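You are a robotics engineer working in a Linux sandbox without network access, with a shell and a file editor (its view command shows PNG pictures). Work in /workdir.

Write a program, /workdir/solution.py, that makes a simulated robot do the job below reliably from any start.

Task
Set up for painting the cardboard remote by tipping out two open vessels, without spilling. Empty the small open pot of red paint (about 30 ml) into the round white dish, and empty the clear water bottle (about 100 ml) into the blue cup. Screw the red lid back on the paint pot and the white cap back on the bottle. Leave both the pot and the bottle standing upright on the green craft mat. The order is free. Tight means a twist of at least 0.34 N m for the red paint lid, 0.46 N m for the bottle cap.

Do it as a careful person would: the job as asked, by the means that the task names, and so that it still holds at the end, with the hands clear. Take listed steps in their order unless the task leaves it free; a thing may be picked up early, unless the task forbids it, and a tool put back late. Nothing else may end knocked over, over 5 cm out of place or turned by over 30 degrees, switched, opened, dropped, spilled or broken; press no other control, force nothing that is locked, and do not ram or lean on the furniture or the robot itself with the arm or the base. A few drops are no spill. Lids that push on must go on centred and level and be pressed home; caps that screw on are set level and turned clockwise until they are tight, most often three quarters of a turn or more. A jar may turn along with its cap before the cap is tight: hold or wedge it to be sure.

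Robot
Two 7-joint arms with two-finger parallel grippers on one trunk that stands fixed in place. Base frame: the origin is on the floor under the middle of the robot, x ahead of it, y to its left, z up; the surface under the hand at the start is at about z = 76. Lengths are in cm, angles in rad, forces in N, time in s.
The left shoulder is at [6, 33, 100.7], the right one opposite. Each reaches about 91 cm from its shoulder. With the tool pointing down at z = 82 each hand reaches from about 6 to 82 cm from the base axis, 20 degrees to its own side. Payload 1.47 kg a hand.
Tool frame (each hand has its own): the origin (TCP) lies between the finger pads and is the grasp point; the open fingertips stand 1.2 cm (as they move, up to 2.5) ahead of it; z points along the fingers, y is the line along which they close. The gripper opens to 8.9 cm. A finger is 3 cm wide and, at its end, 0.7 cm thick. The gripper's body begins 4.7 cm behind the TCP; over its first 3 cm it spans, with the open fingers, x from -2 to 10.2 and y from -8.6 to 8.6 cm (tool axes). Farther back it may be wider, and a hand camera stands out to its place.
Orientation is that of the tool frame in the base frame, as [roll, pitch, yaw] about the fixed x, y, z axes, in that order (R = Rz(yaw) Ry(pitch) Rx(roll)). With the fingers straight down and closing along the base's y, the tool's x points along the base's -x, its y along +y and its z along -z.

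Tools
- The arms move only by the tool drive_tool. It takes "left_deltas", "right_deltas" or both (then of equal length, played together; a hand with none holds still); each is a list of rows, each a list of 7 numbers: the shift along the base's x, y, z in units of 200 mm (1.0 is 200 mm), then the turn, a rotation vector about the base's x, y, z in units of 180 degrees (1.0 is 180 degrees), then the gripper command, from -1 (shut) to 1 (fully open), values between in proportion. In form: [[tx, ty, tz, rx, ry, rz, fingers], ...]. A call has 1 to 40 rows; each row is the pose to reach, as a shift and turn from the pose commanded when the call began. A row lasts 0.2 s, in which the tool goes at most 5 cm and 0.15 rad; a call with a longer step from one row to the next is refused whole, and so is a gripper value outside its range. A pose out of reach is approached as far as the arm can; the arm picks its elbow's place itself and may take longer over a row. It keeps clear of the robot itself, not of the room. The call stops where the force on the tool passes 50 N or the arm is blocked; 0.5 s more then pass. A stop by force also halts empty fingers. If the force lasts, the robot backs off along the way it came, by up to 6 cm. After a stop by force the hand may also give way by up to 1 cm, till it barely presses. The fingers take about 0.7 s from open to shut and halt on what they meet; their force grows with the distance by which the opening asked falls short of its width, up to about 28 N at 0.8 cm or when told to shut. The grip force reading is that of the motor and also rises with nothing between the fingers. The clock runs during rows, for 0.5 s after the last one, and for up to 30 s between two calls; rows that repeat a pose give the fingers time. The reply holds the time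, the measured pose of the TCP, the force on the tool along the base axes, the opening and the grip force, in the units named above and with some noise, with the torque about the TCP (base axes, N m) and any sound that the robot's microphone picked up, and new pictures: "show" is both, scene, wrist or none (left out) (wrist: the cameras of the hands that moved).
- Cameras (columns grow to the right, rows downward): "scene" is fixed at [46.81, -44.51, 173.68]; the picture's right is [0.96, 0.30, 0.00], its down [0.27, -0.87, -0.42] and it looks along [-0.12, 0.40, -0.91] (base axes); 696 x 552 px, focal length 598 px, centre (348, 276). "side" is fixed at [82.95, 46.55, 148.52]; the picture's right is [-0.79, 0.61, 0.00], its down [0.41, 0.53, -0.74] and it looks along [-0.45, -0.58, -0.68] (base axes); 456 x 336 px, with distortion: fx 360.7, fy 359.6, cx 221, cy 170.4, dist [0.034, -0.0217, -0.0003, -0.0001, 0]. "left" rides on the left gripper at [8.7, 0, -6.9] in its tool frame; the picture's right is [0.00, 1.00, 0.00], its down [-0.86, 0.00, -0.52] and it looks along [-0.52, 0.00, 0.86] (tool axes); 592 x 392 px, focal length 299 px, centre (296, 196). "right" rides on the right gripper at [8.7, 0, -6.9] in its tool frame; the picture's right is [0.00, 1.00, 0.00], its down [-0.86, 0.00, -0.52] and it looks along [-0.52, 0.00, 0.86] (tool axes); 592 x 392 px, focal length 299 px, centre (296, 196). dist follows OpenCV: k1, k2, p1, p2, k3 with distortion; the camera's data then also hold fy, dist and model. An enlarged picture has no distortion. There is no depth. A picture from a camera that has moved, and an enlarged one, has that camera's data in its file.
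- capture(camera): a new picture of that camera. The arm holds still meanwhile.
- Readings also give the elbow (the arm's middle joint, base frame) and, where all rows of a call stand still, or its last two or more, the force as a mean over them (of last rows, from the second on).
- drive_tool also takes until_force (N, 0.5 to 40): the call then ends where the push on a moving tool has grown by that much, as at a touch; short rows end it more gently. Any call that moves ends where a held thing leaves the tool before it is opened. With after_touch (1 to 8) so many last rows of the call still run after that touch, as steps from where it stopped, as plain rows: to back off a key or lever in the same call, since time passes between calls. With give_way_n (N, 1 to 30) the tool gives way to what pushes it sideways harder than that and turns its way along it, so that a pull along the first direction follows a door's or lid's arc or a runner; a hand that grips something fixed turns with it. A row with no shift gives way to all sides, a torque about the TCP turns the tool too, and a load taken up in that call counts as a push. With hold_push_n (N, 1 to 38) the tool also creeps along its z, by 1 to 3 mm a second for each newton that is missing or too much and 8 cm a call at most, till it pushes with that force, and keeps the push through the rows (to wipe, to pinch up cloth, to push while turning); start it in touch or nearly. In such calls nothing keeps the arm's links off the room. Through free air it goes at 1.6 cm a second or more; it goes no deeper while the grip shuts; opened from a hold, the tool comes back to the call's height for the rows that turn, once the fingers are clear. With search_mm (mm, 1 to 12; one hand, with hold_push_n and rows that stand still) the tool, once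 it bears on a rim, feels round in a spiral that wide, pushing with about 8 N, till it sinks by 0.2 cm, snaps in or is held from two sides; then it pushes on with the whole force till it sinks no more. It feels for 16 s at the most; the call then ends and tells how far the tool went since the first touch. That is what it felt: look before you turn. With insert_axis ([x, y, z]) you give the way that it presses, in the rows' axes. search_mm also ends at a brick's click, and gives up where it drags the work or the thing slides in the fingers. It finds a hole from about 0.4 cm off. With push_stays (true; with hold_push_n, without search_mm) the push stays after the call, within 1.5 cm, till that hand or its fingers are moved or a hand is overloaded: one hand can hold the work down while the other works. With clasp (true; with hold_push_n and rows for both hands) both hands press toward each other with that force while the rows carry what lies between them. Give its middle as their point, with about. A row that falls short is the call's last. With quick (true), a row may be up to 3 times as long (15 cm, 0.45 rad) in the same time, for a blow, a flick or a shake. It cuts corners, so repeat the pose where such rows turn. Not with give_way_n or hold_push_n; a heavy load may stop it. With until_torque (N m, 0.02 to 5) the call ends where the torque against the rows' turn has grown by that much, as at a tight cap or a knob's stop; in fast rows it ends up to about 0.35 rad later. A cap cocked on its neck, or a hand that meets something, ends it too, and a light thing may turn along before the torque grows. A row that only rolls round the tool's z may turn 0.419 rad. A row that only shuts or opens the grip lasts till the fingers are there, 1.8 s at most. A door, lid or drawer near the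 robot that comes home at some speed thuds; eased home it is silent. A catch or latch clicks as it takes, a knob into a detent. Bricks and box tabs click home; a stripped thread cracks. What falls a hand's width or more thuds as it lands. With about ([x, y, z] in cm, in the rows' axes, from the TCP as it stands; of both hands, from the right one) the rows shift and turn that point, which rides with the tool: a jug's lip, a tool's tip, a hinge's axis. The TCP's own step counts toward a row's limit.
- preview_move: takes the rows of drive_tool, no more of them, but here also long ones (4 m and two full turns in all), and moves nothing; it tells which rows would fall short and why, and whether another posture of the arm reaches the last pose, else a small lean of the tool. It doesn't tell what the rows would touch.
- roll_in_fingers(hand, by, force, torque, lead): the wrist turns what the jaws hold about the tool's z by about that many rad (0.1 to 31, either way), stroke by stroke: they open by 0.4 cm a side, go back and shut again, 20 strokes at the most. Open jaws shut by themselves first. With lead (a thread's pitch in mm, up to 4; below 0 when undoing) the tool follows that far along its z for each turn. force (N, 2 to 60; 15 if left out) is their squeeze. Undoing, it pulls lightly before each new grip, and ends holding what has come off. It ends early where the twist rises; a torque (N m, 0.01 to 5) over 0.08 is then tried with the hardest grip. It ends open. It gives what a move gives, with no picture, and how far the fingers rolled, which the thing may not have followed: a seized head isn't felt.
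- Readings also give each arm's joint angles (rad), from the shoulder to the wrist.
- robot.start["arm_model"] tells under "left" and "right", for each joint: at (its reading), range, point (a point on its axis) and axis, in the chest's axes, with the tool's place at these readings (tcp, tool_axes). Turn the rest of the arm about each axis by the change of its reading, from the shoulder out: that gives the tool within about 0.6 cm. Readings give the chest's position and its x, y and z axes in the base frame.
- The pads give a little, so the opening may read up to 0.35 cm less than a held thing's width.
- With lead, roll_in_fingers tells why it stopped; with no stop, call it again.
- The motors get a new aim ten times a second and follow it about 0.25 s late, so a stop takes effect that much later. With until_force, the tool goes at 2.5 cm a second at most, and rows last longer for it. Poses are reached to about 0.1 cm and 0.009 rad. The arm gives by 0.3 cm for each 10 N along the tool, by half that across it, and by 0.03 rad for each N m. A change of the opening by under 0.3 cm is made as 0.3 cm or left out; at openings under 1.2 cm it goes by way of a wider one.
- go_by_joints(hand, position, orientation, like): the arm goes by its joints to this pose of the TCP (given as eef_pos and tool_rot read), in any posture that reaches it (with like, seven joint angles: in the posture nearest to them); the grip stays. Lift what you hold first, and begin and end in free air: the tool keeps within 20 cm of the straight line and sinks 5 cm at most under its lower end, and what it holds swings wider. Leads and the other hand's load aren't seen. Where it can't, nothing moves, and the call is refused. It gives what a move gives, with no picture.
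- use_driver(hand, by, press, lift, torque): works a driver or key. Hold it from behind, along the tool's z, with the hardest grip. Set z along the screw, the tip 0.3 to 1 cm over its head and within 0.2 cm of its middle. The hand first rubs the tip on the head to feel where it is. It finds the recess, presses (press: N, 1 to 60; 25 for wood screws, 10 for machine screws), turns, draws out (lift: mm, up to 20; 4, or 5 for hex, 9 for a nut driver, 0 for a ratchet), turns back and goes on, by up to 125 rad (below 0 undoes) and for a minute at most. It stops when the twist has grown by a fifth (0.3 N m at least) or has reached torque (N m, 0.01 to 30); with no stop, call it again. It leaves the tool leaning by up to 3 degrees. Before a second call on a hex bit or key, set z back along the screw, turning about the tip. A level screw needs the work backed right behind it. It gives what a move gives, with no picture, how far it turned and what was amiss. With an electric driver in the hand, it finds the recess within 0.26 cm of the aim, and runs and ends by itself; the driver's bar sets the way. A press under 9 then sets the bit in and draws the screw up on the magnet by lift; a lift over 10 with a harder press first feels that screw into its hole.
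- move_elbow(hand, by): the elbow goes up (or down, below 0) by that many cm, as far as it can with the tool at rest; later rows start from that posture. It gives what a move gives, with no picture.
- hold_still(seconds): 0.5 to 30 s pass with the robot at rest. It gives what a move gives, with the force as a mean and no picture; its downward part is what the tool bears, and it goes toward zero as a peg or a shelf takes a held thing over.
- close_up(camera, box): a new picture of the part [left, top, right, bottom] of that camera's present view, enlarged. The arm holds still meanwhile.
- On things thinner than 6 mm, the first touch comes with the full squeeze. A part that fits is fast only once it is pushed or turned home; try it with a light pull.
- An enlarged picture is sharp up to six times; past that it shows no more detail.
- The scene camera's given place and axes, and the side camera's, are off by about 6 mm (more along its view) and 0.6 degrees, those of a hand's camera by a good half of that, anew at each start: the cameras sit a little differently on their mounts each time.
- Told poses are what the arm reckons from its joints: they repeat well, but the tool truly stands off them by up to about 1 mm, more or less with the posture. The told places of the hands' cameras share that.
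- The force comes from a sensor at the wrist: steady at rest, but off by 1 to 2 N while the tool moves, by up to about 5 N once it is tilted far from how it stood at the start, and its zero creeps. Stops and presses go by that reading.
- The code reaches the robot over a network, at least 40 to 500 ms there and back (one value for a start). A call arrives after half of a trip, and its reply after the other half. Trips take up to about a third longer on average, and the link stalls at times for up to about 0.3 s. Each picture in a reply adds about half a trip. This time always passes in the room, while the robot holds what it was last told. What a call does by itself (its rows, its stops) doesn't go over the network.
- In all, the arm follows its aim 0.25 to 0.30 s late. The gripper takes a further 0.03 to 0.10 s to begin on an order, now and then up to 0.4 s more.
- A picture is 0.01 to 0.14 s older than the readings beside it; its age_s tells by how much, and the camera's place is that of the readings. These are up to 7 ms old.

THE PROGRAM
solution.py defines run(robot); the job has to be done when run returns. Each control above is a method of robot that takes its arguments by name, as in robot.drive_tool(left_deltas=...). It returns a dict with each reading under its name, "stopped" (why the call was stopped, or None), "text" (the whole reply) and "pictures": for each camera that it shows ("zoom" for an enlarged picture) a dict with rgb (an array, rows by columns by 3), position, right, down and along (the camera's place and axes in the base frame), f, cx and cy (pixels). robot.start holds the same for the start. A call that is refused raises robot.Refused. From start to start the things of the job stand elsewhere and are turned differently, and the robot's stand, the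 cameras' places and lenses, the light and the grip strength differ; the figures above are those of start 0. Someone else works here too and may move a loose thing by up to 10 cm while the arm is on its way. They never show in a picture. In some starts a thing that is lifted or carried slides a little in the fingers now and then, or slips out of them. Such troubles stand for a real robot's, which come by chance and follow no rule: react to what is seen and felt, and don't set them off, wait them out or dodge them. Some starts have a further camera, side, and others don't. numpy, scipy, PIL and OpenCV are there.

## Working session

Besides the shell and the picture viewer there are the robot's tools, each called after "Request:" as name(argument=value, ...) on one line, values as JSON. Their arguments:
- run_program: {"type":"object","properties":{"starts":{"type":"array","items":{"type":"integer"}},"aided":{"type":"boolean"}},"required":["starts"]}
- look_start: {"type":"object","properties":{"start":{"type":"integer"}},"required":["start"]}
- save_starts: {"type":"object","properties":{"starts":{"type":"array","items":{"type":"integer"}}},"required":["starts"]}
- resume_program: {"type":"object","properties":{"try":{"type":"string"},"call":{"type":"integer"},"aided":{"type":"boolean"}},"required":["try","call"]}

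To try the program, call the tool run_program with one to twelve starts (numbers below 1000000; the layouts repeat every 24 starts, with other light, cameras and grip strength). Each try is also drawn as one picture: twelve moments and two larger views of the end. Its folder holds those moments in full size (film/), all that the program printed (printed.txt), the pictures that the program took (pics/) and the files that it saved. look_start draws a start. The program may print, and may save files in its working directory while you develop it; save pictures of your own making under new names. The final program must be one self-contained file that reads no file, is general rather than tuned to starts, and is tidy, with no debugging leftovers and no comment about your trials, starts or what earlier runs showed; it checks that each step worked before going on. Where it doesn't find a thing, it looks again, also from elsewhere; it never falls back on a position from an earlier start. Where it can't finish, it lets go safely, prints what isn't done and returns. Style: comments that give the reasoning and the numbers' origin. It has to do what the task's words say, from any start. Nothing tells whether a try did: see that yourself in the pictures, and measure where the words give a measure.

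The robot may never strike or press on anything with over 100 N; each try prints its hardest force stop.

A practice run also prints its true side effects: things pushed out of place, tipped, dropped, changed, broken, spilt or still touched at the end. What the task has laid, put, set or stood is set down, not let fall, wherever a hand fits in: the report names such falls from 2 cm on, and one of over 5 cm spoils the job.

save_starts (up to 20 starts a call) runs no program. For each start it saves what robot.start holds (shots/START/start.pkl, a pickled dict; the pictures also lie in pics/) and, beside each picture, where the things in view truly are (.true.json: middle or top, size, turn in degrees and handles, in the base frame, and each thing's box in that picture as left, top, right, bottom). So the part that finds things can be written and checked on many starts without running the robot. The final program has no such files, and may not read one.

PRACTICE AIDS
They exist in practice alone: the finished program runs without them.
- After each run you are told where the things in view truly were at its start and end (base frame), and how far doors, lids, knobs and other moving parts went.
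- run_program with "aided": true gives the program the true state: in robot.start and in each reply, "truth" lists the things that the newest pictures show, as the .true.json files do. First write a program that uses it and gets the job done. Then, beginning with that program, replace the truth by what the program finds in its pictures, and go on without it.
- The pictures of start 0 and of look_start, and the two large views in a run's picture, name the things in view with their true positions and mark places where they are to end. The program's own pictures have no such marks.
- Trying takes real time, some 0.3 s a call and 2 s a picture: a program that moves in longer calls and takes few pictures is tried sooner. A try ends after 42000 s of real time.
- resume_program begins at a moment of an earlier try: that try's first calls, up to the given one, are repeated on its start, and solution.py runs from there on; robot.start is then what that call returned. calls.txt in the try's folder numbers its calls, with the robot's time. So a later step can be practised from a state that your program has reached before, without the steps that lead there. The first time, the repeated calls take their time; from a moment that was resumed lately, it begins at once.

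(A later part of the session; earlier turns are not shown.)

```bash
cd /workdir && cat src/10_head* src/30_rig*
```

```text
"""Empty the paint pot and the water bottle, close them tight and stand them on the craft mat.

Each vessel is taken from the side by the hand on its own side, tipped out and stood on the mat.
That hand then fetches the cap from above, sets it on and screws it down, and the other hand
holds the vessel against the final twist. Lengths are in cm, angles in rad, forces in N.

A pose is written as a key: [x, y, z, heading, pitch, roll]. The fingers point toward `heading`
and `pitch` below the level; at roll 0 the hand's camera is on top. Keys can be interpolated
through more than half a turn, which rotation matrices cannot.
"""
from collections import namedtuple
from functools import cached_property

import cv2
import numpy as np
from scipy import ndimage
from scipy.spatial.transform import Rotation

DEG = np.pi / 180
DOWN = np.pi / 2              # pitch of a hand that points straight down
UP = np.array([0.0, 0.0, 1.0])
TABLE = 76.0
MAT = 0.3                     # the mat's thickness
OPEN = 8.89                   # the fingers' widest gap
SIDE = {'left': 1, 'right': -1}
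OTHER = {'left': 'right', 'right': 'left'}


class Trouble(Exception):
    """A step did not work; the robot has to look again before it goes on."""


# ---------------------------------------------------------------------------------------------
# Geometry

def unit(v):
    return v / np.linalg.norm(v, axis=-1, keepdims=True)


def wrapped(angle):
    return (angle + np.pi) % (2 * np.pi) - np.pi


def toward(heading):
    return np.stack([np.cos(heading), np.sin(heading), 0 * heading], -1)


def frames(keys):
    """The tool's axes, as the columns of a matrix, for any array of keys."""
    level, pitch, roll = toward(keys[..., 3]), keys[..., 4], keys[..., 5, None]
    z = level * np.cos(pitch)[..., None] - UP * np.sin(pitch)[..., None]
    x = level * np.sin(pitch)[..., None] + UP * np.cos(pitch)[..., None]
    y = np.cross(z, x)
    return np.stack([np.cos(roll) * x + np.sin(roll) * y,
                     np.cos(roll) * y - np.sin(roll) * x, z], -1)


def angles(tools):
    """Heading, pitch and roll of tools with those axes."""
    return np.stack([np.arctan2(tools[..., 1, 2], tools[..., 0, 2]), np.arcsin(-tools[..., 2, 2]),
                     np.arctan2(-tools[..., 2, 1], tools[..., 2, 0])], -1)


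def moved(keys, back=0.0, up=0.0, turn=0.0, z=None):
    """Keys drawn back along the fingers, raised (or put at height z) and turned anticlockwise."""
    keys = np.array(keys, float)
    keys[..., :3] -= back * frames(keys)[..., 2]
    keys[..., 2] = keys[..., 2] + up if z is None else z
    keys[..., 3] += turn
    return keys


def route(start, *legs):
    """Batches of paths from `start` on; each leg is (end, number of samples)."""
    parts = []
    for end, count in legs:
        a, b = np.atleast_2d(start)[:, None], np.atleast_2d(end)[:, None]
        parts.append(a + (b - a) * np.arange(1, count + 1)[:, None] / count)
        start = end
    paths = max(len(part) for part in parts)
    return np.concatenate([np.broadcast_to(p, (paths, *p.shape[1:])) for p in parts], 1)


def pairs(a, b):
    """Every element of a with every element of b, as two arrays of equal length."""
    return np.repeat(a, len(b), 0), np.concatenate([b] * len(a))


# ---------------------------------------------------------------------------------------------
# The arms

def fingertip(gap):
    """How far the fingertips stand ahead of the TCP: 1.2 when open, 2.5 when shut."""
    return np.interp(gap, [0, 3.8, 5.5, 7.3, OPEN], [2.5, 2.43, 2.2, 1.8, 1.2])


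def hand_balls(gap):
    """Balls (x, y, z, radius; tool frame) that cover a hand, sized from its pictures."""
    half, tip = gap / 2, fingertip(gap)
    balls = [(8.7, 0, -6.9, 2.0), (5.5, 0, -9, 1.0),                            # camera, bracket
             (0, 0, -6.9, 2.3), (0, 0, -17.5, 4.0), (0, 0, -21, 4.3), (0, 0, -25, 4.8)]
    for s in (-1, 1):
        for x in (-1, 1):                                                       # fingers
            balls += [(x, s * (half + 0.35), tip - 0.5, 0.6), (x, s * (half + 0.6), tip - 2, 0.7),
                      (0.6 * x, s * (half + 0.9), tip - 4, 1.1)]
        balls += [(0, s * (5.3 + gap / 4), -5.8, 1.3), (0, s * 3.3, -6.9, 2.3),  # knuckles
                  (0, s * 2.3, -10.5, 3.2), (0, s * 1.5, -14, 4.0), (0, s * 4.7, -16.7, 1.3),
                  (-5.6, s * 0.8, -7.9, 1.3), (-5.6, s * 0.8, -9.8, 1.3)]       # box underneath
    return np.array(balls)


class Arm:
    """Kinematics and bulk of one arm, for whole batches of postures at once."""

    LEVER = 20.0              # cm that weigh as much as one rad in a pose error

    def __init__(self, start, hand):
        model = start['arm_model'][hand]
        axes, chest = np.array(start['chest axes']), np.array(start['chest position'])
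        self.at = np.array(model['at'])
        self.low, self.high = np.array(model['range']).T
        self.points = np.array(model['point']) @ axes + chest
        self.axes = unit(np.array(model['axis']) @ axes)
        self.tcp = np.array(model['tcp']) @ axes + chest
        self.tool = Rotation.from_matrix((np.array(model['tool_axes']) @ axes).T).as_matrix()
        shoulder, upper, elbow, wrist = self.points[[0, 2, 3, 4]]
        back = self.axes[4] * np.sign(self.axes[4] @ (elbow - wrist))
        across, hinge = self.axes[5] * SIDE[hand], self.axes[3] * SIDE[hand]
        self.bulk = [                                        # (link, middle, radius)
            (1, 0.7 * shoulder + 0.3 * upper, 7), (2, 0.35 * shoulder + 0.65 * upper, 6),
            (2, upper, 6), (2, elbow, 6.5), (3, elbow + 6 * hinge, 6),
            (3, wrist + 33 * back + 3 * hinge, 6), (3, wrist + 27 * back, 5.2),
            (4, wrist + 21 * back, 5), (4, wrist + 15 * back + 3 * across, 4.5),
            (4, wrist + 10 * back + 6.5 * across, 3.8), (4, wrist + 5 * back + 8 * across, 3.8),
            (4, wrist + 7.2 * across, 5), (4, wrist + 3.5 * across, 4.8), (5, wrist, 5.2)]

    def forward(self, q):
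        """TCP, tool axes, Jacobian and the links' transforms at the joint angles q."""
        turn, shift = np.broadcast_to(np.eye(3), (len(q), 3, 3)), np.zeros((len(q), 3))
        links, axes, points = [], [], []
        for axis, point, angle in zip(self.axes, self.points, (q - self.at).T[..., None, None]):
            axes.append(turn @ axis)
            points.append(turn @ point + shift)
            skew = np.cross(np.eye(3), axis)
            turn = turn @ (np.eye(3) + np.sin(angle) * skew + (1 - np.cos(angle)) * (skew @ skew))
            shift = points[-1] - turn @ point
            links.append((turn, shift))
        tcp, axes, points = turn @ self.tcp + shift, np.stack(axes, 1), np.stack(points, 1)
        jacobian = np.concatenate([np.cross(axes, tcp[:, None] - points) / self.LEVER, axes], 2)
        return tcp, turn @ self.tool, jacobian.swapaxes(1, 2), links

    def solve(self, q, keys, steps=40):
        """Damped least squares from q toward the keys, the way drive_tool moves the joints."""
        q, wanted = np.broadcast_to(q, (len(keys), 7)), frames(keys)
        for _ in range(steps):
            tcp, tool, jac, _ = self.forward(q)
            error = np.hstack([(keys[:, :3] - tcp) / self.LEVER,
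                               Rotation.from_matrix(wanted @ tool.swapaxes(1, 2)).as_rotvec()])
            damped = jac @ jac.swapaxes(1, 2) + 1e-3 * np.eye(6)
            step = (jac.swapaxes(1, 2) @ np.linalg.solve(damped, error[..., None]))[..., 0]
            step /= np.maximum(1, np.abs(step).max(1, keepdims=True) / 0.4)
            q = np.clip(q + step, self.low, self.high)
        return q, np.linalg.norm(error, axis=1)

    def follow(self, q, paths):
        """The postures along each path, and its worst pose error."""
        postures, worst = [], 0
        for keys in paths.swapaxes(0, 1):
            q, error = self.solve(q, keys, 4)
            postures.append(q)
            worst = np.maximum(worst, error)
        return np.stack(postures, 1), worst

    def balls(self, q, on_tool):
        """Middles and radii of the links' balls, followed by those that ride on the tool."""
        tcp, tool, _, links = self.forward(q)
        own = np.stack([links[i][0] @ middle + links[i][1] for i, middle, _ in self.bulk], 1)
        return (np.concatenate([own, tcp[:, None] + on_tool[:, :3] @ tool.swapaxes(1, 2)], 1),
                np.concatenate([[radius for *_, radius in self.bulk], on_tool[:, 3]]))

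    def ease(self, q):
        """1 for a posture well away from joint limits and singularities, 0 at one."""
        jac = self.forward(q)[2]
        agility = np.sqrt(np.abs(np.linalg.eigvalsh(jac @ jac.swapaxes(1, 2))[:, 0]))
        slack = np.minimum(q - self.low, self.high - q).min(1)
        return np.minimum(1, np.minimum(slack / 0.25, agility / 0.2))


# ---------------------------------------------------------------------------------------------
# Moving

# A thing in a hand: where its foot is in the tool frame, and the pitch at which it is upright.
Load = namedtuple('Load', 'name foot pitch')
HIGH = 112.0                  # hands swing at this height: 19 cm over the bottle's mouth
BACK = 10.0                   # a side grasp begins this far back, with the fingers clear of the thing
# Balls (height, radius) that cover what a hand carries.
BULK = {'bottle': [(2.3, 3.9), (5.5, 3.3), (8, 3.3), (10, 3.3), (12.5, 2.5), (15.7, 1.9)],
        'pot': [(1.8, 3.1), (3.9, 2.6)], 'lid': [(1.2, 2.4)], 'cap': [(1.2, 2.0)]}


def upright_axis(pitch):
    """The vertical in the frame of a tool at that pitch."""
    return np.array([np.cos(pitch), 0, -np.sin(pitch)])


def gripped(name, height, ahead, pitch):
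    """The load of a hand that has a thing at that height, its axis `ahead` of the TCP."""
    return Load(name, ahead * UP - height * upright_axis(pitch), pitch)


def load_balls(load):
    return np.array([[*(load.foot + height * upright_axis(load.pitch)), radius]
                     for height, radius in BULK[load.name]])


def laden_hand(load):
    return np.vstack([hand_balls(2 * SHAPES[load.name].radius), load_balls(load)])


def standing(load, foot, headings):
    """The keys, one a heading, at which the load stands upright with its foot at `foot`."""
    keys = np.zeros((*np.shape(headings), 6))
    keys[..., 3], keys[..., 4] = headings, load.pitch
    keys[..., :3] = foot - frames(keys) @ load.foot
    return keys


def across(load, middle, heading, lean):
    """The key at which a hand has a lying vessel as `load`, leaning about its axis to reach far."""
    axis = toward(heading)
    tool = (Rotation.from_rotvec(lean * axis).as_matrix()
            @ frames(np.array([0, 0, 0, heading, load.pitch + DOWN, 0])))
    position = middle - SHAPES[load.name].height / 2 * axis - tool @ load.foot
    balls = hand_balls(OPEN)
    lowest = (balls[:, :3] @ tool[2] - balls[:, 3]).min()
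    position[2] = max(position[2], middle[2] - SHAPES[load.name].radius - lowest)
    return np.array([*position, *angles(tool)])


class Hand:
    """One arm and its gripper. Every move is checked, and raises Trouble where it failed."""

    def __init__(self, link, name):
        self.link, self.name = link, name
        self.arm = Arm(link.start, name)
        self.aim, self.stops = (self.position, self.tool), 0
        self.key = np.array([*self.position, np.arctan2(self.tool[1, 0], self.tool[0, 0]), DOWN, 0])
        self.order = 1.0
        self.load = None
        self.around = False                  # whether a thing may be between the fingers
        # An idle hand keeps to its own side and looks across the table, to see what the other hides.
        self.home = np.array([40, 32 * SIDE[name], HIGH + 4, -80 * DEG * SIDE[name], 35 * DEG, 0])
        self.q_home = self.arm.solve(np.array([0, 0, 0, 1.7, 0, 1.3, 0]), self.home[None])[0][0]

    def reading(self, what):
        return np.array(self.link.now[f'{self.name}_{what}'], float)

    position = property(lambda self: self.reading('eef_pos'))
    tool = property(lambda self: Rotation.from_euler('xyz', self.reading('tool_rot')).as_matrix())
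    q = property(lambda self: self.reading('joint angles'))
    gap = property(lambda self: float(self.reading('finger_gap')))

    def balls(self):
        on_tool = laden_hand(self.load) if self.load else hand_balls(self.gap)
        middles, radii = self.arm.balls(self.q[None], on_tool)
        return middles[0], radii

    def drive(self, *keys, step=3.5, turn=0.13, **options):
        """Go through the keys, `step` cm and `turn` rad a row. True if an asked-for stop ended it."""
        path, last = [], self.key
        for key in keys:
            rows = max(np.linalg.norm(key[:3] - last[:3]) / step, np.abs(key - last)[3:].sum() / turn)
            path.extend(route(last, (key, int(rows) + 1))[0])
            last = key
        for first in range(0, len(path), 36):
            if self._play(np.array(path[first:first + 36]), options):
                return True
        return False

    def _play(self, keys, options):
        """One call of drive_tool. Rows count from the pose last commanded, which `aim` tracks."""
        if self.stops < self.link.stops:     # a stop makes the measured poses the commanded ones
            self.aim, self.stops = (self.position, self.tool), self.link.stops
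        position, tool = self.aim
        turns = Rotation.from_matrix(frames(keys) @ tool.T).as_rotvec()
        rows = np.column_stack([(keys[:, :3] - position) / 20, turns / np.pi])
        if np.linalg.norm(turns[0]) > 0.148 or np.linalg.norm(rows[0, :3]) > 0.24:
            rows = np.vstack([np.outer(np.arange(1, 5) / 5, rows[0]), rows])
        rows = np.column_stack([rows, np.full(len(rows), self.order)])
        stopped = self.link.call('drive_tool', **{f'{self.name}_deltas': rows.tolist()}, **options)
        way = np.vstack([self.key, keys])
        way = route(way[:-1], (way[1:], 10)).reshape(-1, 6)
        twist = Rotation.from_matrix(frames(way) @ self.tool.T).magnitude()
        miss = np.hypot(np.linalg.norm(way[:, :3] - self.position, axis=1), 10 * twist)
        if stopped or miss[-1] > 0.2 or 'hold_push_n' in options:
            self.key = np.array([*self.position, *way[np.argmin(miss), 3:]])
            self.aim = self.position, self.tool
        else:
            # The joints' play scatters the pose by 0.3 mm about the aim, so it is heeded in part.
            self.key = keys[-1]
            self.aim = 0.7 * keys[-1, :3] + 0.3 * self.position, self.tool
        if self.load and ('left the tool' in stopped or self.gap < SHAPES[self.load.name].radius):
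            lost, self.load = self.load.name, None
            raise Trouble(f'the {lost} slipped out of the {self.name} hand')
        if 'asked' in stopped:
            return True
        if stopped or miss[-1] > 2:
            raise Trouble(f'the {self.name} hand did not get through: {stopped or "it fell short"}')
        return False

    def fingers(self, gap):
        self.order = float(np.clip(2 * gap / OPEN - 1, -1, 1))
        self.link.call('drive_tool', **{f'{self.name}_deltas': [[0] * 6 + [self.order]]})

    def grasp(self, load):
        """Shut on a thing. The gap tells if it is there: the bottle tapers and gives by 0.7 cm."""
        self.around = True
        self.fingers(0)
        if not -1.1 < self.gap - 2 * SHAPES[load.name].radius < 0.4:
            raise Trouble(f'the {self.name} hand shut to {self.gap} cm, not on the {load.name}')
        self.load = load

    def release(self, gap=OPEN):
        self.load = None
        self.fingers(gap)

    def feel(self, times=1):
        """Force and torque at rest, as a mean."""
        felt = []
        for _ in range(times):
            self.link.call('hold_still', seconds=0.5)
            felt.append([self.reading('contact_force'), self.reading('torque')])
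        return np.mean(felt, 0)

    def set_down(self, key):
        """Lower the load till it stands. That is expected at `key`, but it may have slid by 4 cm."""
        if self.key[2] > key[2] + 4:
            self.drive(moved(key, up=4), step=2)
        if not self.drive(moved(key, up=-3), step=0.2, until_force=4):
            raise Trouble(f'the {self.load.name} found nothing to stand on')

    def swing(self, key, q):
        """Change to the posture q, in free air."""
        self.link.call('go_by_joints', hand=self.name, position=key[:3].tolist(), like=q.tolist(),
                       orientation=Rotation.from_matrix(frames(key)).as_euler('xyz').tolist())
        self.key, self.aim = np.array([*self.position, *key[3:]]), (self.position, self.tool)
        if np.linalg.norm(self.position - key[:3]) > 1:
            raise Trouble(f'the {self.name} arm did not finish its swing')

    def above(self, keys, back=BACK):
        """Where a grasp begins and ends. Far out, a hand that points down has to draw in to rise."""
        keys = moved(keys, back=back, z=HIGH)
        out = keys[..., :2] - self.arm.points[0, :2]
        excess = np.maximum(0, np.linalg.norm(out, axis=-1) - 55) * (keys[..., 4] > 60 * DEG)
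        keys[..., :2] -= unit(out) * excess[..., None]
        return keys

    def go_home(self):
        if np.abs(self.key - self.home).max() > 0.5:
            if self.key[2] < HIGH - 1:
                self.drive(moved(self.key, z=max(self.key[2], 99)), self.above(self.key, back=0))
            self.swing(self.home, self.q_home)

    def let_go(self):
        """Open the fingers; a level hand then draws back from between the things."""
        if self.key[4] > 60 * DEG:
            self.release(self.gap + 1.6)
        else:
            self.release()
            self.drive(moved(self.key, back=BACK, up=0.2), step=2)
        self.around = False

    def withdraw(self):
        if self.around:
            self.let_go()
        self.go_home()
        if self.order < 1:
            self.release()


class Link:
    """The robot, with its newest readings."""

    def __init__(self, robot):
        self.robot, self.start, self.now = robot, robot.start, robot.start
        self.stops = 0

    def call(self, control, **arguments):
        """Run a control; returns why it stopped, or an empty text."""
        try:
            self.now = getattr(self.robot, control)(**arguments)
        except self.robot.Refused as refusal:
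            raise Trouble(f'{control} was refused: {refusal}') from refusal
        self.stops += bool(self.now['stopped'])
        return self.now['stopped'] or ''
```

```bash
cd /workdir && cat src/60_job* src/90_run*
```

```text
# ---------------------------------------------------------------------------------------------
# The job

LEAD = 0.3 / (2 * np.pi)      # how far a cap sinks for each rad


def cap_height(vessel):
    """The height of the lower edge of a cap that is screwed on."""
    return SHAPES['shut ' + vessel.name].height - SHAPES[vessel.cap].height


class Job:
    def __init__(self, robot):
        self.link = Link(robot)
        self.hands = {name: Hand(self.link, name) for name in SIDE}
        self.scene = Scene(self.link, self.hands)
        self.emptied, self.capped, self.tight = set(), set(), set()
        self.mishaps = {'pot': 0, 'bottle': 0}
        self.bias = None                     # how far off its true place a hand's camera sees the load

    def work(self):
        """Every round begins with empty hands and a fresh survey, the last one only to check."""
        for rounds_left in range(11, -1, -1):
            vessel = None
            try:
                self.clear_hands()
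                self.scene.survey()
                waiting = [v for v in (POT, BOTTLE) if self.undone(v) and self.mishaps[v.name] < 6]
                if not waiting or not rounds_left:
                    return
                for vessel in sorted(waiting, key=lambda v: self.mishaps[v.name] // 2):
                    self.finish(vessel)
            except Trouble as trouble:
                print(f'Looking again: {trouble}.')
                if vessel:
                    self.mishaps[vessel.name] += 1

    def undone(self, *vessels):
        names, scene = [vessel.name for vessel in vessels], self.scene
        return [f'the {name} is not {state}' for name in names for state, done in (
            ('emptied', name in self.emptied), ('closed tight', name in self.tight),
            ('upright on the mat', name in scene.places and scene.on_mat(name))) if not done]

    def finish(self, vessel):
        scene = self.scene
        if vessel.name in scene.fallen:
            self.stand_up(vessel)
        for name in (vessel.name, vessel.cap, vessel.receiver):
            if name in scene.shapes and name not in scene.places:
                raise Trouble(f'the {name} was not found')
        if vessel.name not in self.emptied or not scene.on_mat(vessel.name):
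            hand = self.take_from_side(vessel)
            if vessel.name not in self.emptied:
                self.pour(hand, vessel)
            self.follow_slide(hand)
            self.deliver(hand, capping_spot(vessel, hand, scene))
        top = self.hands[vessel.side]
        if vessel.name not in self.capped:
            self.take_from_above(top, CAPS[vessel.cap], vessel.cap)
            self.put_cap_on(top, vessel)
        if vessel.name not in self.tight:
            if not top.load:
                self.take_from_above(top, CAPS[vessel.cap], vessel.name, cap_height(vessel))
            self.tighten(top, vessel)

    def clear_hands(self):
        """Put back what is still held and draw both hands back, level ones first."""
        if self.link.now is self.link.start:                     # they begin too close to swing
            for hand in self.hands.values():
                hand.drive(moved(hand.key, z=HIGH), np.array([*hand.home[:3], *hand.key[3:]]))
        for hand in sorted(self.hands.values(), key=lambda h: h.key[4]):
            load = hand.load
            if load and load.name not in self.scene.shapes:      # a cap, with its vessel on it
                vessel = POT if load.name == POT.cap else BOTTLE
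                foot = self.scene.foot(vessel.name)[2] + cap_height(vessel)
                hand.set_down(moved(hand.key, z=foot + load.foot[2]))
            elif load and not self.hands[OTHER[hand.name]].load:
                if abs(hand.key[5]) > 0.1:
                    hand.drive(moved(hand.key, up=5), np.array([*moved(hand.key, up=5)[:4], load.pitch, 0]))
                self.deliver(hand, Planner(hand, self.scene).delivery(self.scene.foot(load.name))[1])
            hand.withdraw()

    def deliver(self, hand, path):
        hand.drive(*path[:-2], step=2, turn=0.08)
        hand.set_down(path[-1])
        self.scene.put(hand.load.name, hand.position + hand.tool @ hand.load.foot)
        hand.withdraw()

    def note_grip(self, hand):
        offsets, fit = self.scene.sight_load(hand, hand.load.foot)
        self.bias = offsets[np.argmax(fit - 0.05 * np.linalg.norm(offsets, axis=1))]
        print('in hand', hand.load.name, self.bias, fit.max())

    def follow_slide(self, hand, most=np.inf):
        """Bring the place of an upright load in the hand up to date. True if it has slid.

        After a slide of more than `most` the grip is not to be trusted: the load is put back.
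        """
        offsets, fit = self.scene.sight_load(hand, hand.load.foot + self.bias)
        # One camera tells distance poorly, so of two like fits the slide straight down is taken.
        aside = np.linalg.norm(np.cross(offsets, upright_axis(hand.load.pitch)), axis=1)
        best = np.argmax(fit - 0.1 * aside)
        print('in hand', hand.load.name, offsets[best], fit[best], fit[np.linalg.norm(offsets, axis=1) < 0.13].max())
        if fit[best] < 0.1 + 1.3 * fit[np.linalg.norm(offsets, axis=1) < 0.13].max():
            return False
        print('SLID')
        hand.load = hand.load._replace(foot=hand.load.foot + offsets[best] * [1, 0, 1])
        if np.linalg.norm(offsets[best]) > most:
            raise Trouble(f'the {hand.load.name} has slid in the {hand.name} hand')
        return True

    # -- what has slipped out

    def stand_up(self, vessel):
        """Take a vessel that lies on its side across its body, and stand it on the mat."""
        scene, name = self.scene, vessel.name
        middle, heading = scene.fallen[name]
        ways = [(Planner(hand, scene, name).grasps([across(vessel.grip, middle, heading, lean)], 1)[0],
                 hand, lean) for hand in self.hands.values() for lean in np.arange(-30, 31, 10) * DEG]
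        reach, hand, lean = max(ways, key=lambda way: way[0].mark - 0.5 * abs(way[2]))
        print('stand up', hand.name, reach.mark, lean / DEG)
        if reach.mark < 0:
            raise Trouble(f'the fallen {name} is out of reach')
        hand.swing(hand.above(reach.key), reach.q_above)
        hand.drive(moved(reach.key, back=BACK))
        if not scene.find_fallen(name, [scene.view(camera) for camera in scene.white],
                                 middle[:2] + square(3, 0.2), heading + np.arange(-12, 13, 2) * DEG):
            raise Trouble(f'the fallen {name} could not be made out from close by')
        key = across(vessel.grip, *scene.fallen[name], lean)
        key[3:] = reach.key[3:] + wrapped(key[3:] - reach.key[3:])
        hand.drive(moved(key, back=BACK - 3))
        if hand.drive(key, step=0.5, until_force=6) and np.linalg.norm((hand.key - key)[:3]) > 1:
            raise Trouble(f'the fingers met something on the way to the {name}')
        hand.grasp(vessel.grip)
        scene.put(name, scene.fallen.pop(name)[0])
        hand.drive(moved(key, back=BACK), hand.above(key), step=2)
        hand.go_home()
        hand.drive(np.array([*hand.key[:4], vessel.grip.pitch, 0]))
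        self.deliver(hand, capping_spot(vessel, hand, scene))

    def turn_over(self, giver):
        """Pass an upturned cap to the other hand, which so has it by its top, and put it down."""
        taker, name = self.hands[OTHER[giver.name]], giver.load.name
        back = CAPS[name].foot[2] - SHAPES[name].height / 2
        # The right hand rolls by a quarter turn, so that the two pairs of fingers interlace.
        facing = {'left': [-90 * DEG, 0, 0], 'right': [90 * DEG, 0, 90 * DEG]}
        offered, taken = (moved([42, 0, HIGH, *facing[hand.name]], back=back) for hand in (giver, taker))
        giver.go_home()
        giver.drive(offered, step=2)
        taker.fingers(2 * SHAPES[name].radius + 1.6)
        taker.drive(moved(taken, back=4))
        if taker.drive(taken, step=0.4, until_force=5):
            raise Trouble(f'the hands met in passing the {name}')
        taker.grasp(CAPS[name])
        giver.let_go()
        giver.go_home()
        taker.drive(np.array([*taken[:4], DOWN, 0]))
        self.deliver(taker, Planner(taker, self.scene).delivery(self.scene.free_place())[1])

    # -- pouring

    def take_from_side(self, vessel):
        """Take a vessel with its own hand, or with the other where that has clearly more room."""
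        scene, full = self.scene, vessel.name not in self.emptied
        own, other = self.hands[vessel.side], self.hands[OTHER[vessel.side]]
        for _ in range(4):
            hand, (mark, reach) = own, plan_take(vessel, own, scene, full)
            if mark < GOOD - 0.2:
                rival = plan_take(vessel, other, scene, full)
                if rival[0] > mark + 0.15:
                    hand, (mark, reach) = other, rival
            if mark < USABLE:
                raise Trouble(f'there is no way to take the {vessel.name} from the side')
            hand.swing(hand.above(reach.key), reach.q_above)
            if not scene.changed(vessel.name):
                hand.drive(moved(reach.key, back=BACK))
                if not scene.changed(vessel.name):
                    key = standing(vessel.grip, scene.foot(vessel.name), reach.key[3])
                    hand.drive(moved(key, back=BACK - 2), key, step=1.5)
                    hand.grasp(vessel.grip)
                    self.note_grip(hand)
                    return hand
            hand.go_home()
        raise Trouble(f'the {vessel.name} does not stay in place')

    def pour(self, hand, vessel):
        for _ in range(5):
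            here = Reach(1, hand.key, hand.q, hand.q)
            mark, _, carry, tipping = Planner(hand, self.scene).pour(vessel, hand.load, [here])
            if mark < 0:
                raise Trouble(f'there is no way to tip the {vessel.name} over the {vessel.receiver}')
            hand.drive(*carry, step=2, turn=0.08)
            if not (self.follow_slide(hand, 1) | self.scene.changed(vessel.receiver)):
                break
        else:
            raise Trouble(f'the {vessel.name} and the {vessel.receiver} do not stay in place')
        before = hand.feel(3)[0][2]
        dry = int(len(tipping) * vessel.flows / vessel.tilt)
        for _ in range(2):
            hand.drive(*tipping[:dry], step=1.5, turn=0.1)
            hand.drive(*tipping[dry:], step=1, turn=0.025)       # 7 degrees a second: a thin stream
            self.link.call('hold_still', seconds=4)
            hand.drive(*tipping[::-1], step=2)
            if self.drained(hand, hand.feel(3)[0][2] - before):
                break
        else:
            print(f'The {vessel.name} was tipped twice, but it is not certain that it is empty.')
        self.emptied.add(vessel.name)

    def drained(self, hand, lighter):
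        """100 ml of water weigh 1 N. The paint is too light to feel, but the camera sees into the pot."""
        print('lighter', lighter)
        if hand.load.name == 'bottle':
            return lighter > 0.4
        foot = hand.position + hand.tool @ hand.load.foot
        view = self.scene.close_up(hand, 'pot', foot)
        inside = foot + arc_points([(radius, 2, ALL) for radius in (0.6, 1.2, 1.8)])[None, :, :3]
        print('red', view.sample(view.colour('red'), view.project(inside)).mean())
        return view.sample(view.colour('red'), view.project(inside)).mean() < 0.4

    # -- closing

    def take_from_above(self, hand, load, name, height=0.0):
        """Grip a thing, or what sits on it at that height, centred to a few tenths of a millimetre."""
        scene, gap = self.scene, 2 * SHAPES[load.name].radius + 1.6
        for _ in range(4):
            planner = Planner(hand, scene, name)
            mark, first, second, turn = planner.top_grasp(load, scene.foot(name) + height * UP, gap)
            if mark < 0:
                raise Trouble(f'there is no way to take the {load.name} from above')
            hand.fingers(gap)
            hand.drive(moved(hand.key, z=max(hand.key[2], TRAVEL)), moved(first, z=TRAVEL), first)
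            if scene.changed(name):
                continue
            foot, upturned = self.sight_twice(hand, load.name, scene.foot(name) + height * UP, second)
            if foot is None:
                continue
            grasp = standing(load, foot, second[3])
            hand.drive(moved(grasp, up=3.5))
            if hand.drive(grasp, step=0.5, until_force=6):
                raise Trouble(f'the fingers met something on the way to the {load.name}')
            hand.grasp(load)
            if turn:                         # fingers centre a thing only between them: grip across
                foot = at_height((hand.position + hand.tool @ load.foot)[:2], foot[2])
                self.regrip(hand, grasp[3] + turn)
            hand.load = load._replace(foot=(foot - hand.position) @ hand.tool * [1, 0, 1])
            if not upturned or height:
                return self.note_grip(hand)
            self.turn_over(hand)
        raise Trouble(f'the {load.name} could not be made out from close by')

    def sight_twice(self, hand, name, foot, opposite):
        """A thing's foot as seen from here and half a turn on, and whether it is open on top.

        The two looks err in opposite directions, so their mean is free of the camera's error.
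        """
        views = [self.scene.close_up(hand, name, foot)]
        hand.drive(opposite)
        views.append(self.scene.close_up(hand, name, foot))
        feet, sizes, fits = zip(*(view.fit_rims(name, foot) for view in views))
        print('sight', name, foot, *feet, *sizes, *fits)
        if min(fits) < 0.35 or np.linalg.norm(feet[0] - feet[1]) > 2.6:
            return None, False
        # A camera that is nearer than it is told to be enlarges the offset as much as the rims.
        under = at_height(opposite[:2], foot[2])
        return (under + (sum(feet) - 2 * under) / sum(sizes),
                all(view.hollow(name, seen) for view, seen in zip(views, feet)))

    def put_cap_on(self, hand, vessel):
        """Set the cap on the standing vessel and screw it down till the vessel turns along."""
        scene = self.scene
        for _ in range(3):
            foot = scene.foot(vessel.name)
            look = moved(standing(hand.load, foot, hand.key[3]), z=foot[2] + RIMS[vessel.name][0][1] + LOOK)
            planner = Planner(hand, scene)
            hand.drive(*planner.carry(hand.load, hand.q, hand.key, look)[1], step=2.5)
            wound = planner.wound_back(look)
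            hand.drive(moved(wound, turn=-np.pi))
            if scene.changed(vessel.name):
                continue
            foot = self.sight_twice(hand, vessel.name, foot, wound)[0]
            if foot is not None:
                mouth = foot + SHAPES[vessel.name].height * UP
                hand.drive(standing(hand.load, mouth + 1.5 * UP, wound[3]), step=1.5)
                self.follow_slide(hand, 0)
                if self.seat(hand, mouth) and self.screw_down(hand, vessel, mouth):
                    break
            hand.drive(moved(hand.key, z=look[2]), step=1)
        else:
            raise Trouble(f'the {vessel.cap} does not go onto the {vessel.name}')
        self.capped.add(vessel.name)
        del scene.shapes[vessel.cap], scene.places[vessel.cap]
        scene.shapes[vessel.name] = SHAPES['shut ' + vessel.name]
        scene.put(vessel.name, hand.position)

    @staticmethod
    def seat(hand, mouth):
        """Get the cap over the neck, with half a millimetre of play. True if it went down on it.

        Rubbing or turning on the rim would tip the light vessel, so the cap only touches it. Where
        it lands on the rim it lifts off and tries beside, along a spiral out to 1.5 mm.
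        """
        on_rim = standing(hand.load, mouth, hand.key[3])
        for n in range(15):
            key = on_rim + 0.04 * np.sqrt(n) * np.array([np.cos(2.4 * n), np.sin(2.4 * n), 0, 0, 0, 0])
            hand.drive(moved(key, up=1), moved(key, up=0.5), step=1.5)
            hand.drive(moved(key, up=-1.6), step=0.06, until_force=2.5)
            depth = on_rim[2] - hand.position[2]
            print('depth', depth)
            if depth > 0.3:
                return True
            on_rim[2] -= min(depth, 0)
            hand.drive(moved(hand.key, up=0.5))
        return False

    @staticmethod
    def screw_down(hand, vessel, mouth):
        """Turn a seated cap as far as the wrist goes. One that has not sunk by then is turned off."""
        seated = hand.key
        hand.drive(moved(seated, turn=-320 * DEG), hold_push_n=8, until_torque=0.2)
        for _ in range(3):                   # take the push off; the arm gives 0.03 cm a newton
            push = hand.reading('contact_force')[2]
            if push > 1.5:
                hand.drive(moved(hand.key, up=0.035 * push))
        depth = mouth[2] + hand.load.foot[2] - hand.position[2]
        print('snug', depth, 'turned', (seated[3] - hand.key[3]) / DEG)
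        if depth > 0.6 * (SHAPES[vessel.name].height - cap_height(vessel)):
            return True
        hand.drive(moved(seated, up=0.15))
        return False

    def tighten(self, top, vessel):
        """Twist the cap tight against the other hand, which holds the vessel."""
        scene, holder = self.scene, self.hands[OTHER[top.name]]
        mark, lift, reach = plan_hold(vessel, holder, scene, top.key, top.q)
        if mark < 0:
            raise Trouble(f'there is no way to hold the {vessel.name}')
        # Strokes stay within 30 degrees of where the capping hand's narrow side faces the holder.
        limit = Planner(top, scene).wound_back(top.key)[3]
        facing = limit - 2.8 + wrapped(reach.key[3] - limit + 2.8)
        first, last = min(facing + 30 * DEG, limit + 0.15), max(facing - 30 * DEG, limit - 5.75)
        self.regrip(top, first)
        rest = top.key
        top.drive(moved(rest, up=lift), step=1.5)
        holder.swing(holder.above(reach.key), reach.q_above)
        holder.drive(moved(reach.key, back=BACK))
        holder.drive(reach.key, step=1.5)
        holder.grasp(vessel.hold)
        slack, twists = top.feel()[1][2], [0]
        # Plain steps, read at rest: a stop by torque would overshoot and then turn the cap back.
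        while twists[-1] < 1.4 * vessel.twist and sum(t > 1.1 * vessel.twist for t in twists) < 4:
            if len(twists) > 40:
                raise Trouble(f'the {vessel.cap} does not get tight')
            angle = np.clip((1.4 * vessel.twist - twists[-1]) / 2, 0.04, 0.12)
            if top.key[3] - angle < last:
                self.regrip(top, first)
            top.drive(moved(top.key, turn=-angle, up=-LEAD * angle), turn=0.05)
            twists.append(top.reading('torque')[2] - slack)
        print('twists', np.array(twists), 'later', top.feel()[1][2] - slack, 'z', top.position[2] - lift, 'turned', first - top.key[3])
        self.tight.add(vessel.name)
        holder.let_go()
        top.set_down(moved(top.key, z=rest[2]))
        holder.go_home()
        top.withdraw()

    @staticmethod
    def regrip(hand, heading):
        load = hand.load
        hand.release(hand.gap + 1)
        hand.drive(moved(hand.key, turn=heading - hand.key[3]))
        hand.grasp(load)


def run(robot):
    job = Job(robot)
    job.work()
    undone = job.undone(POT, BOTTLE)
    print(f'Not done: {"; ".join(undone)}.' if undone else 'All done.')
```

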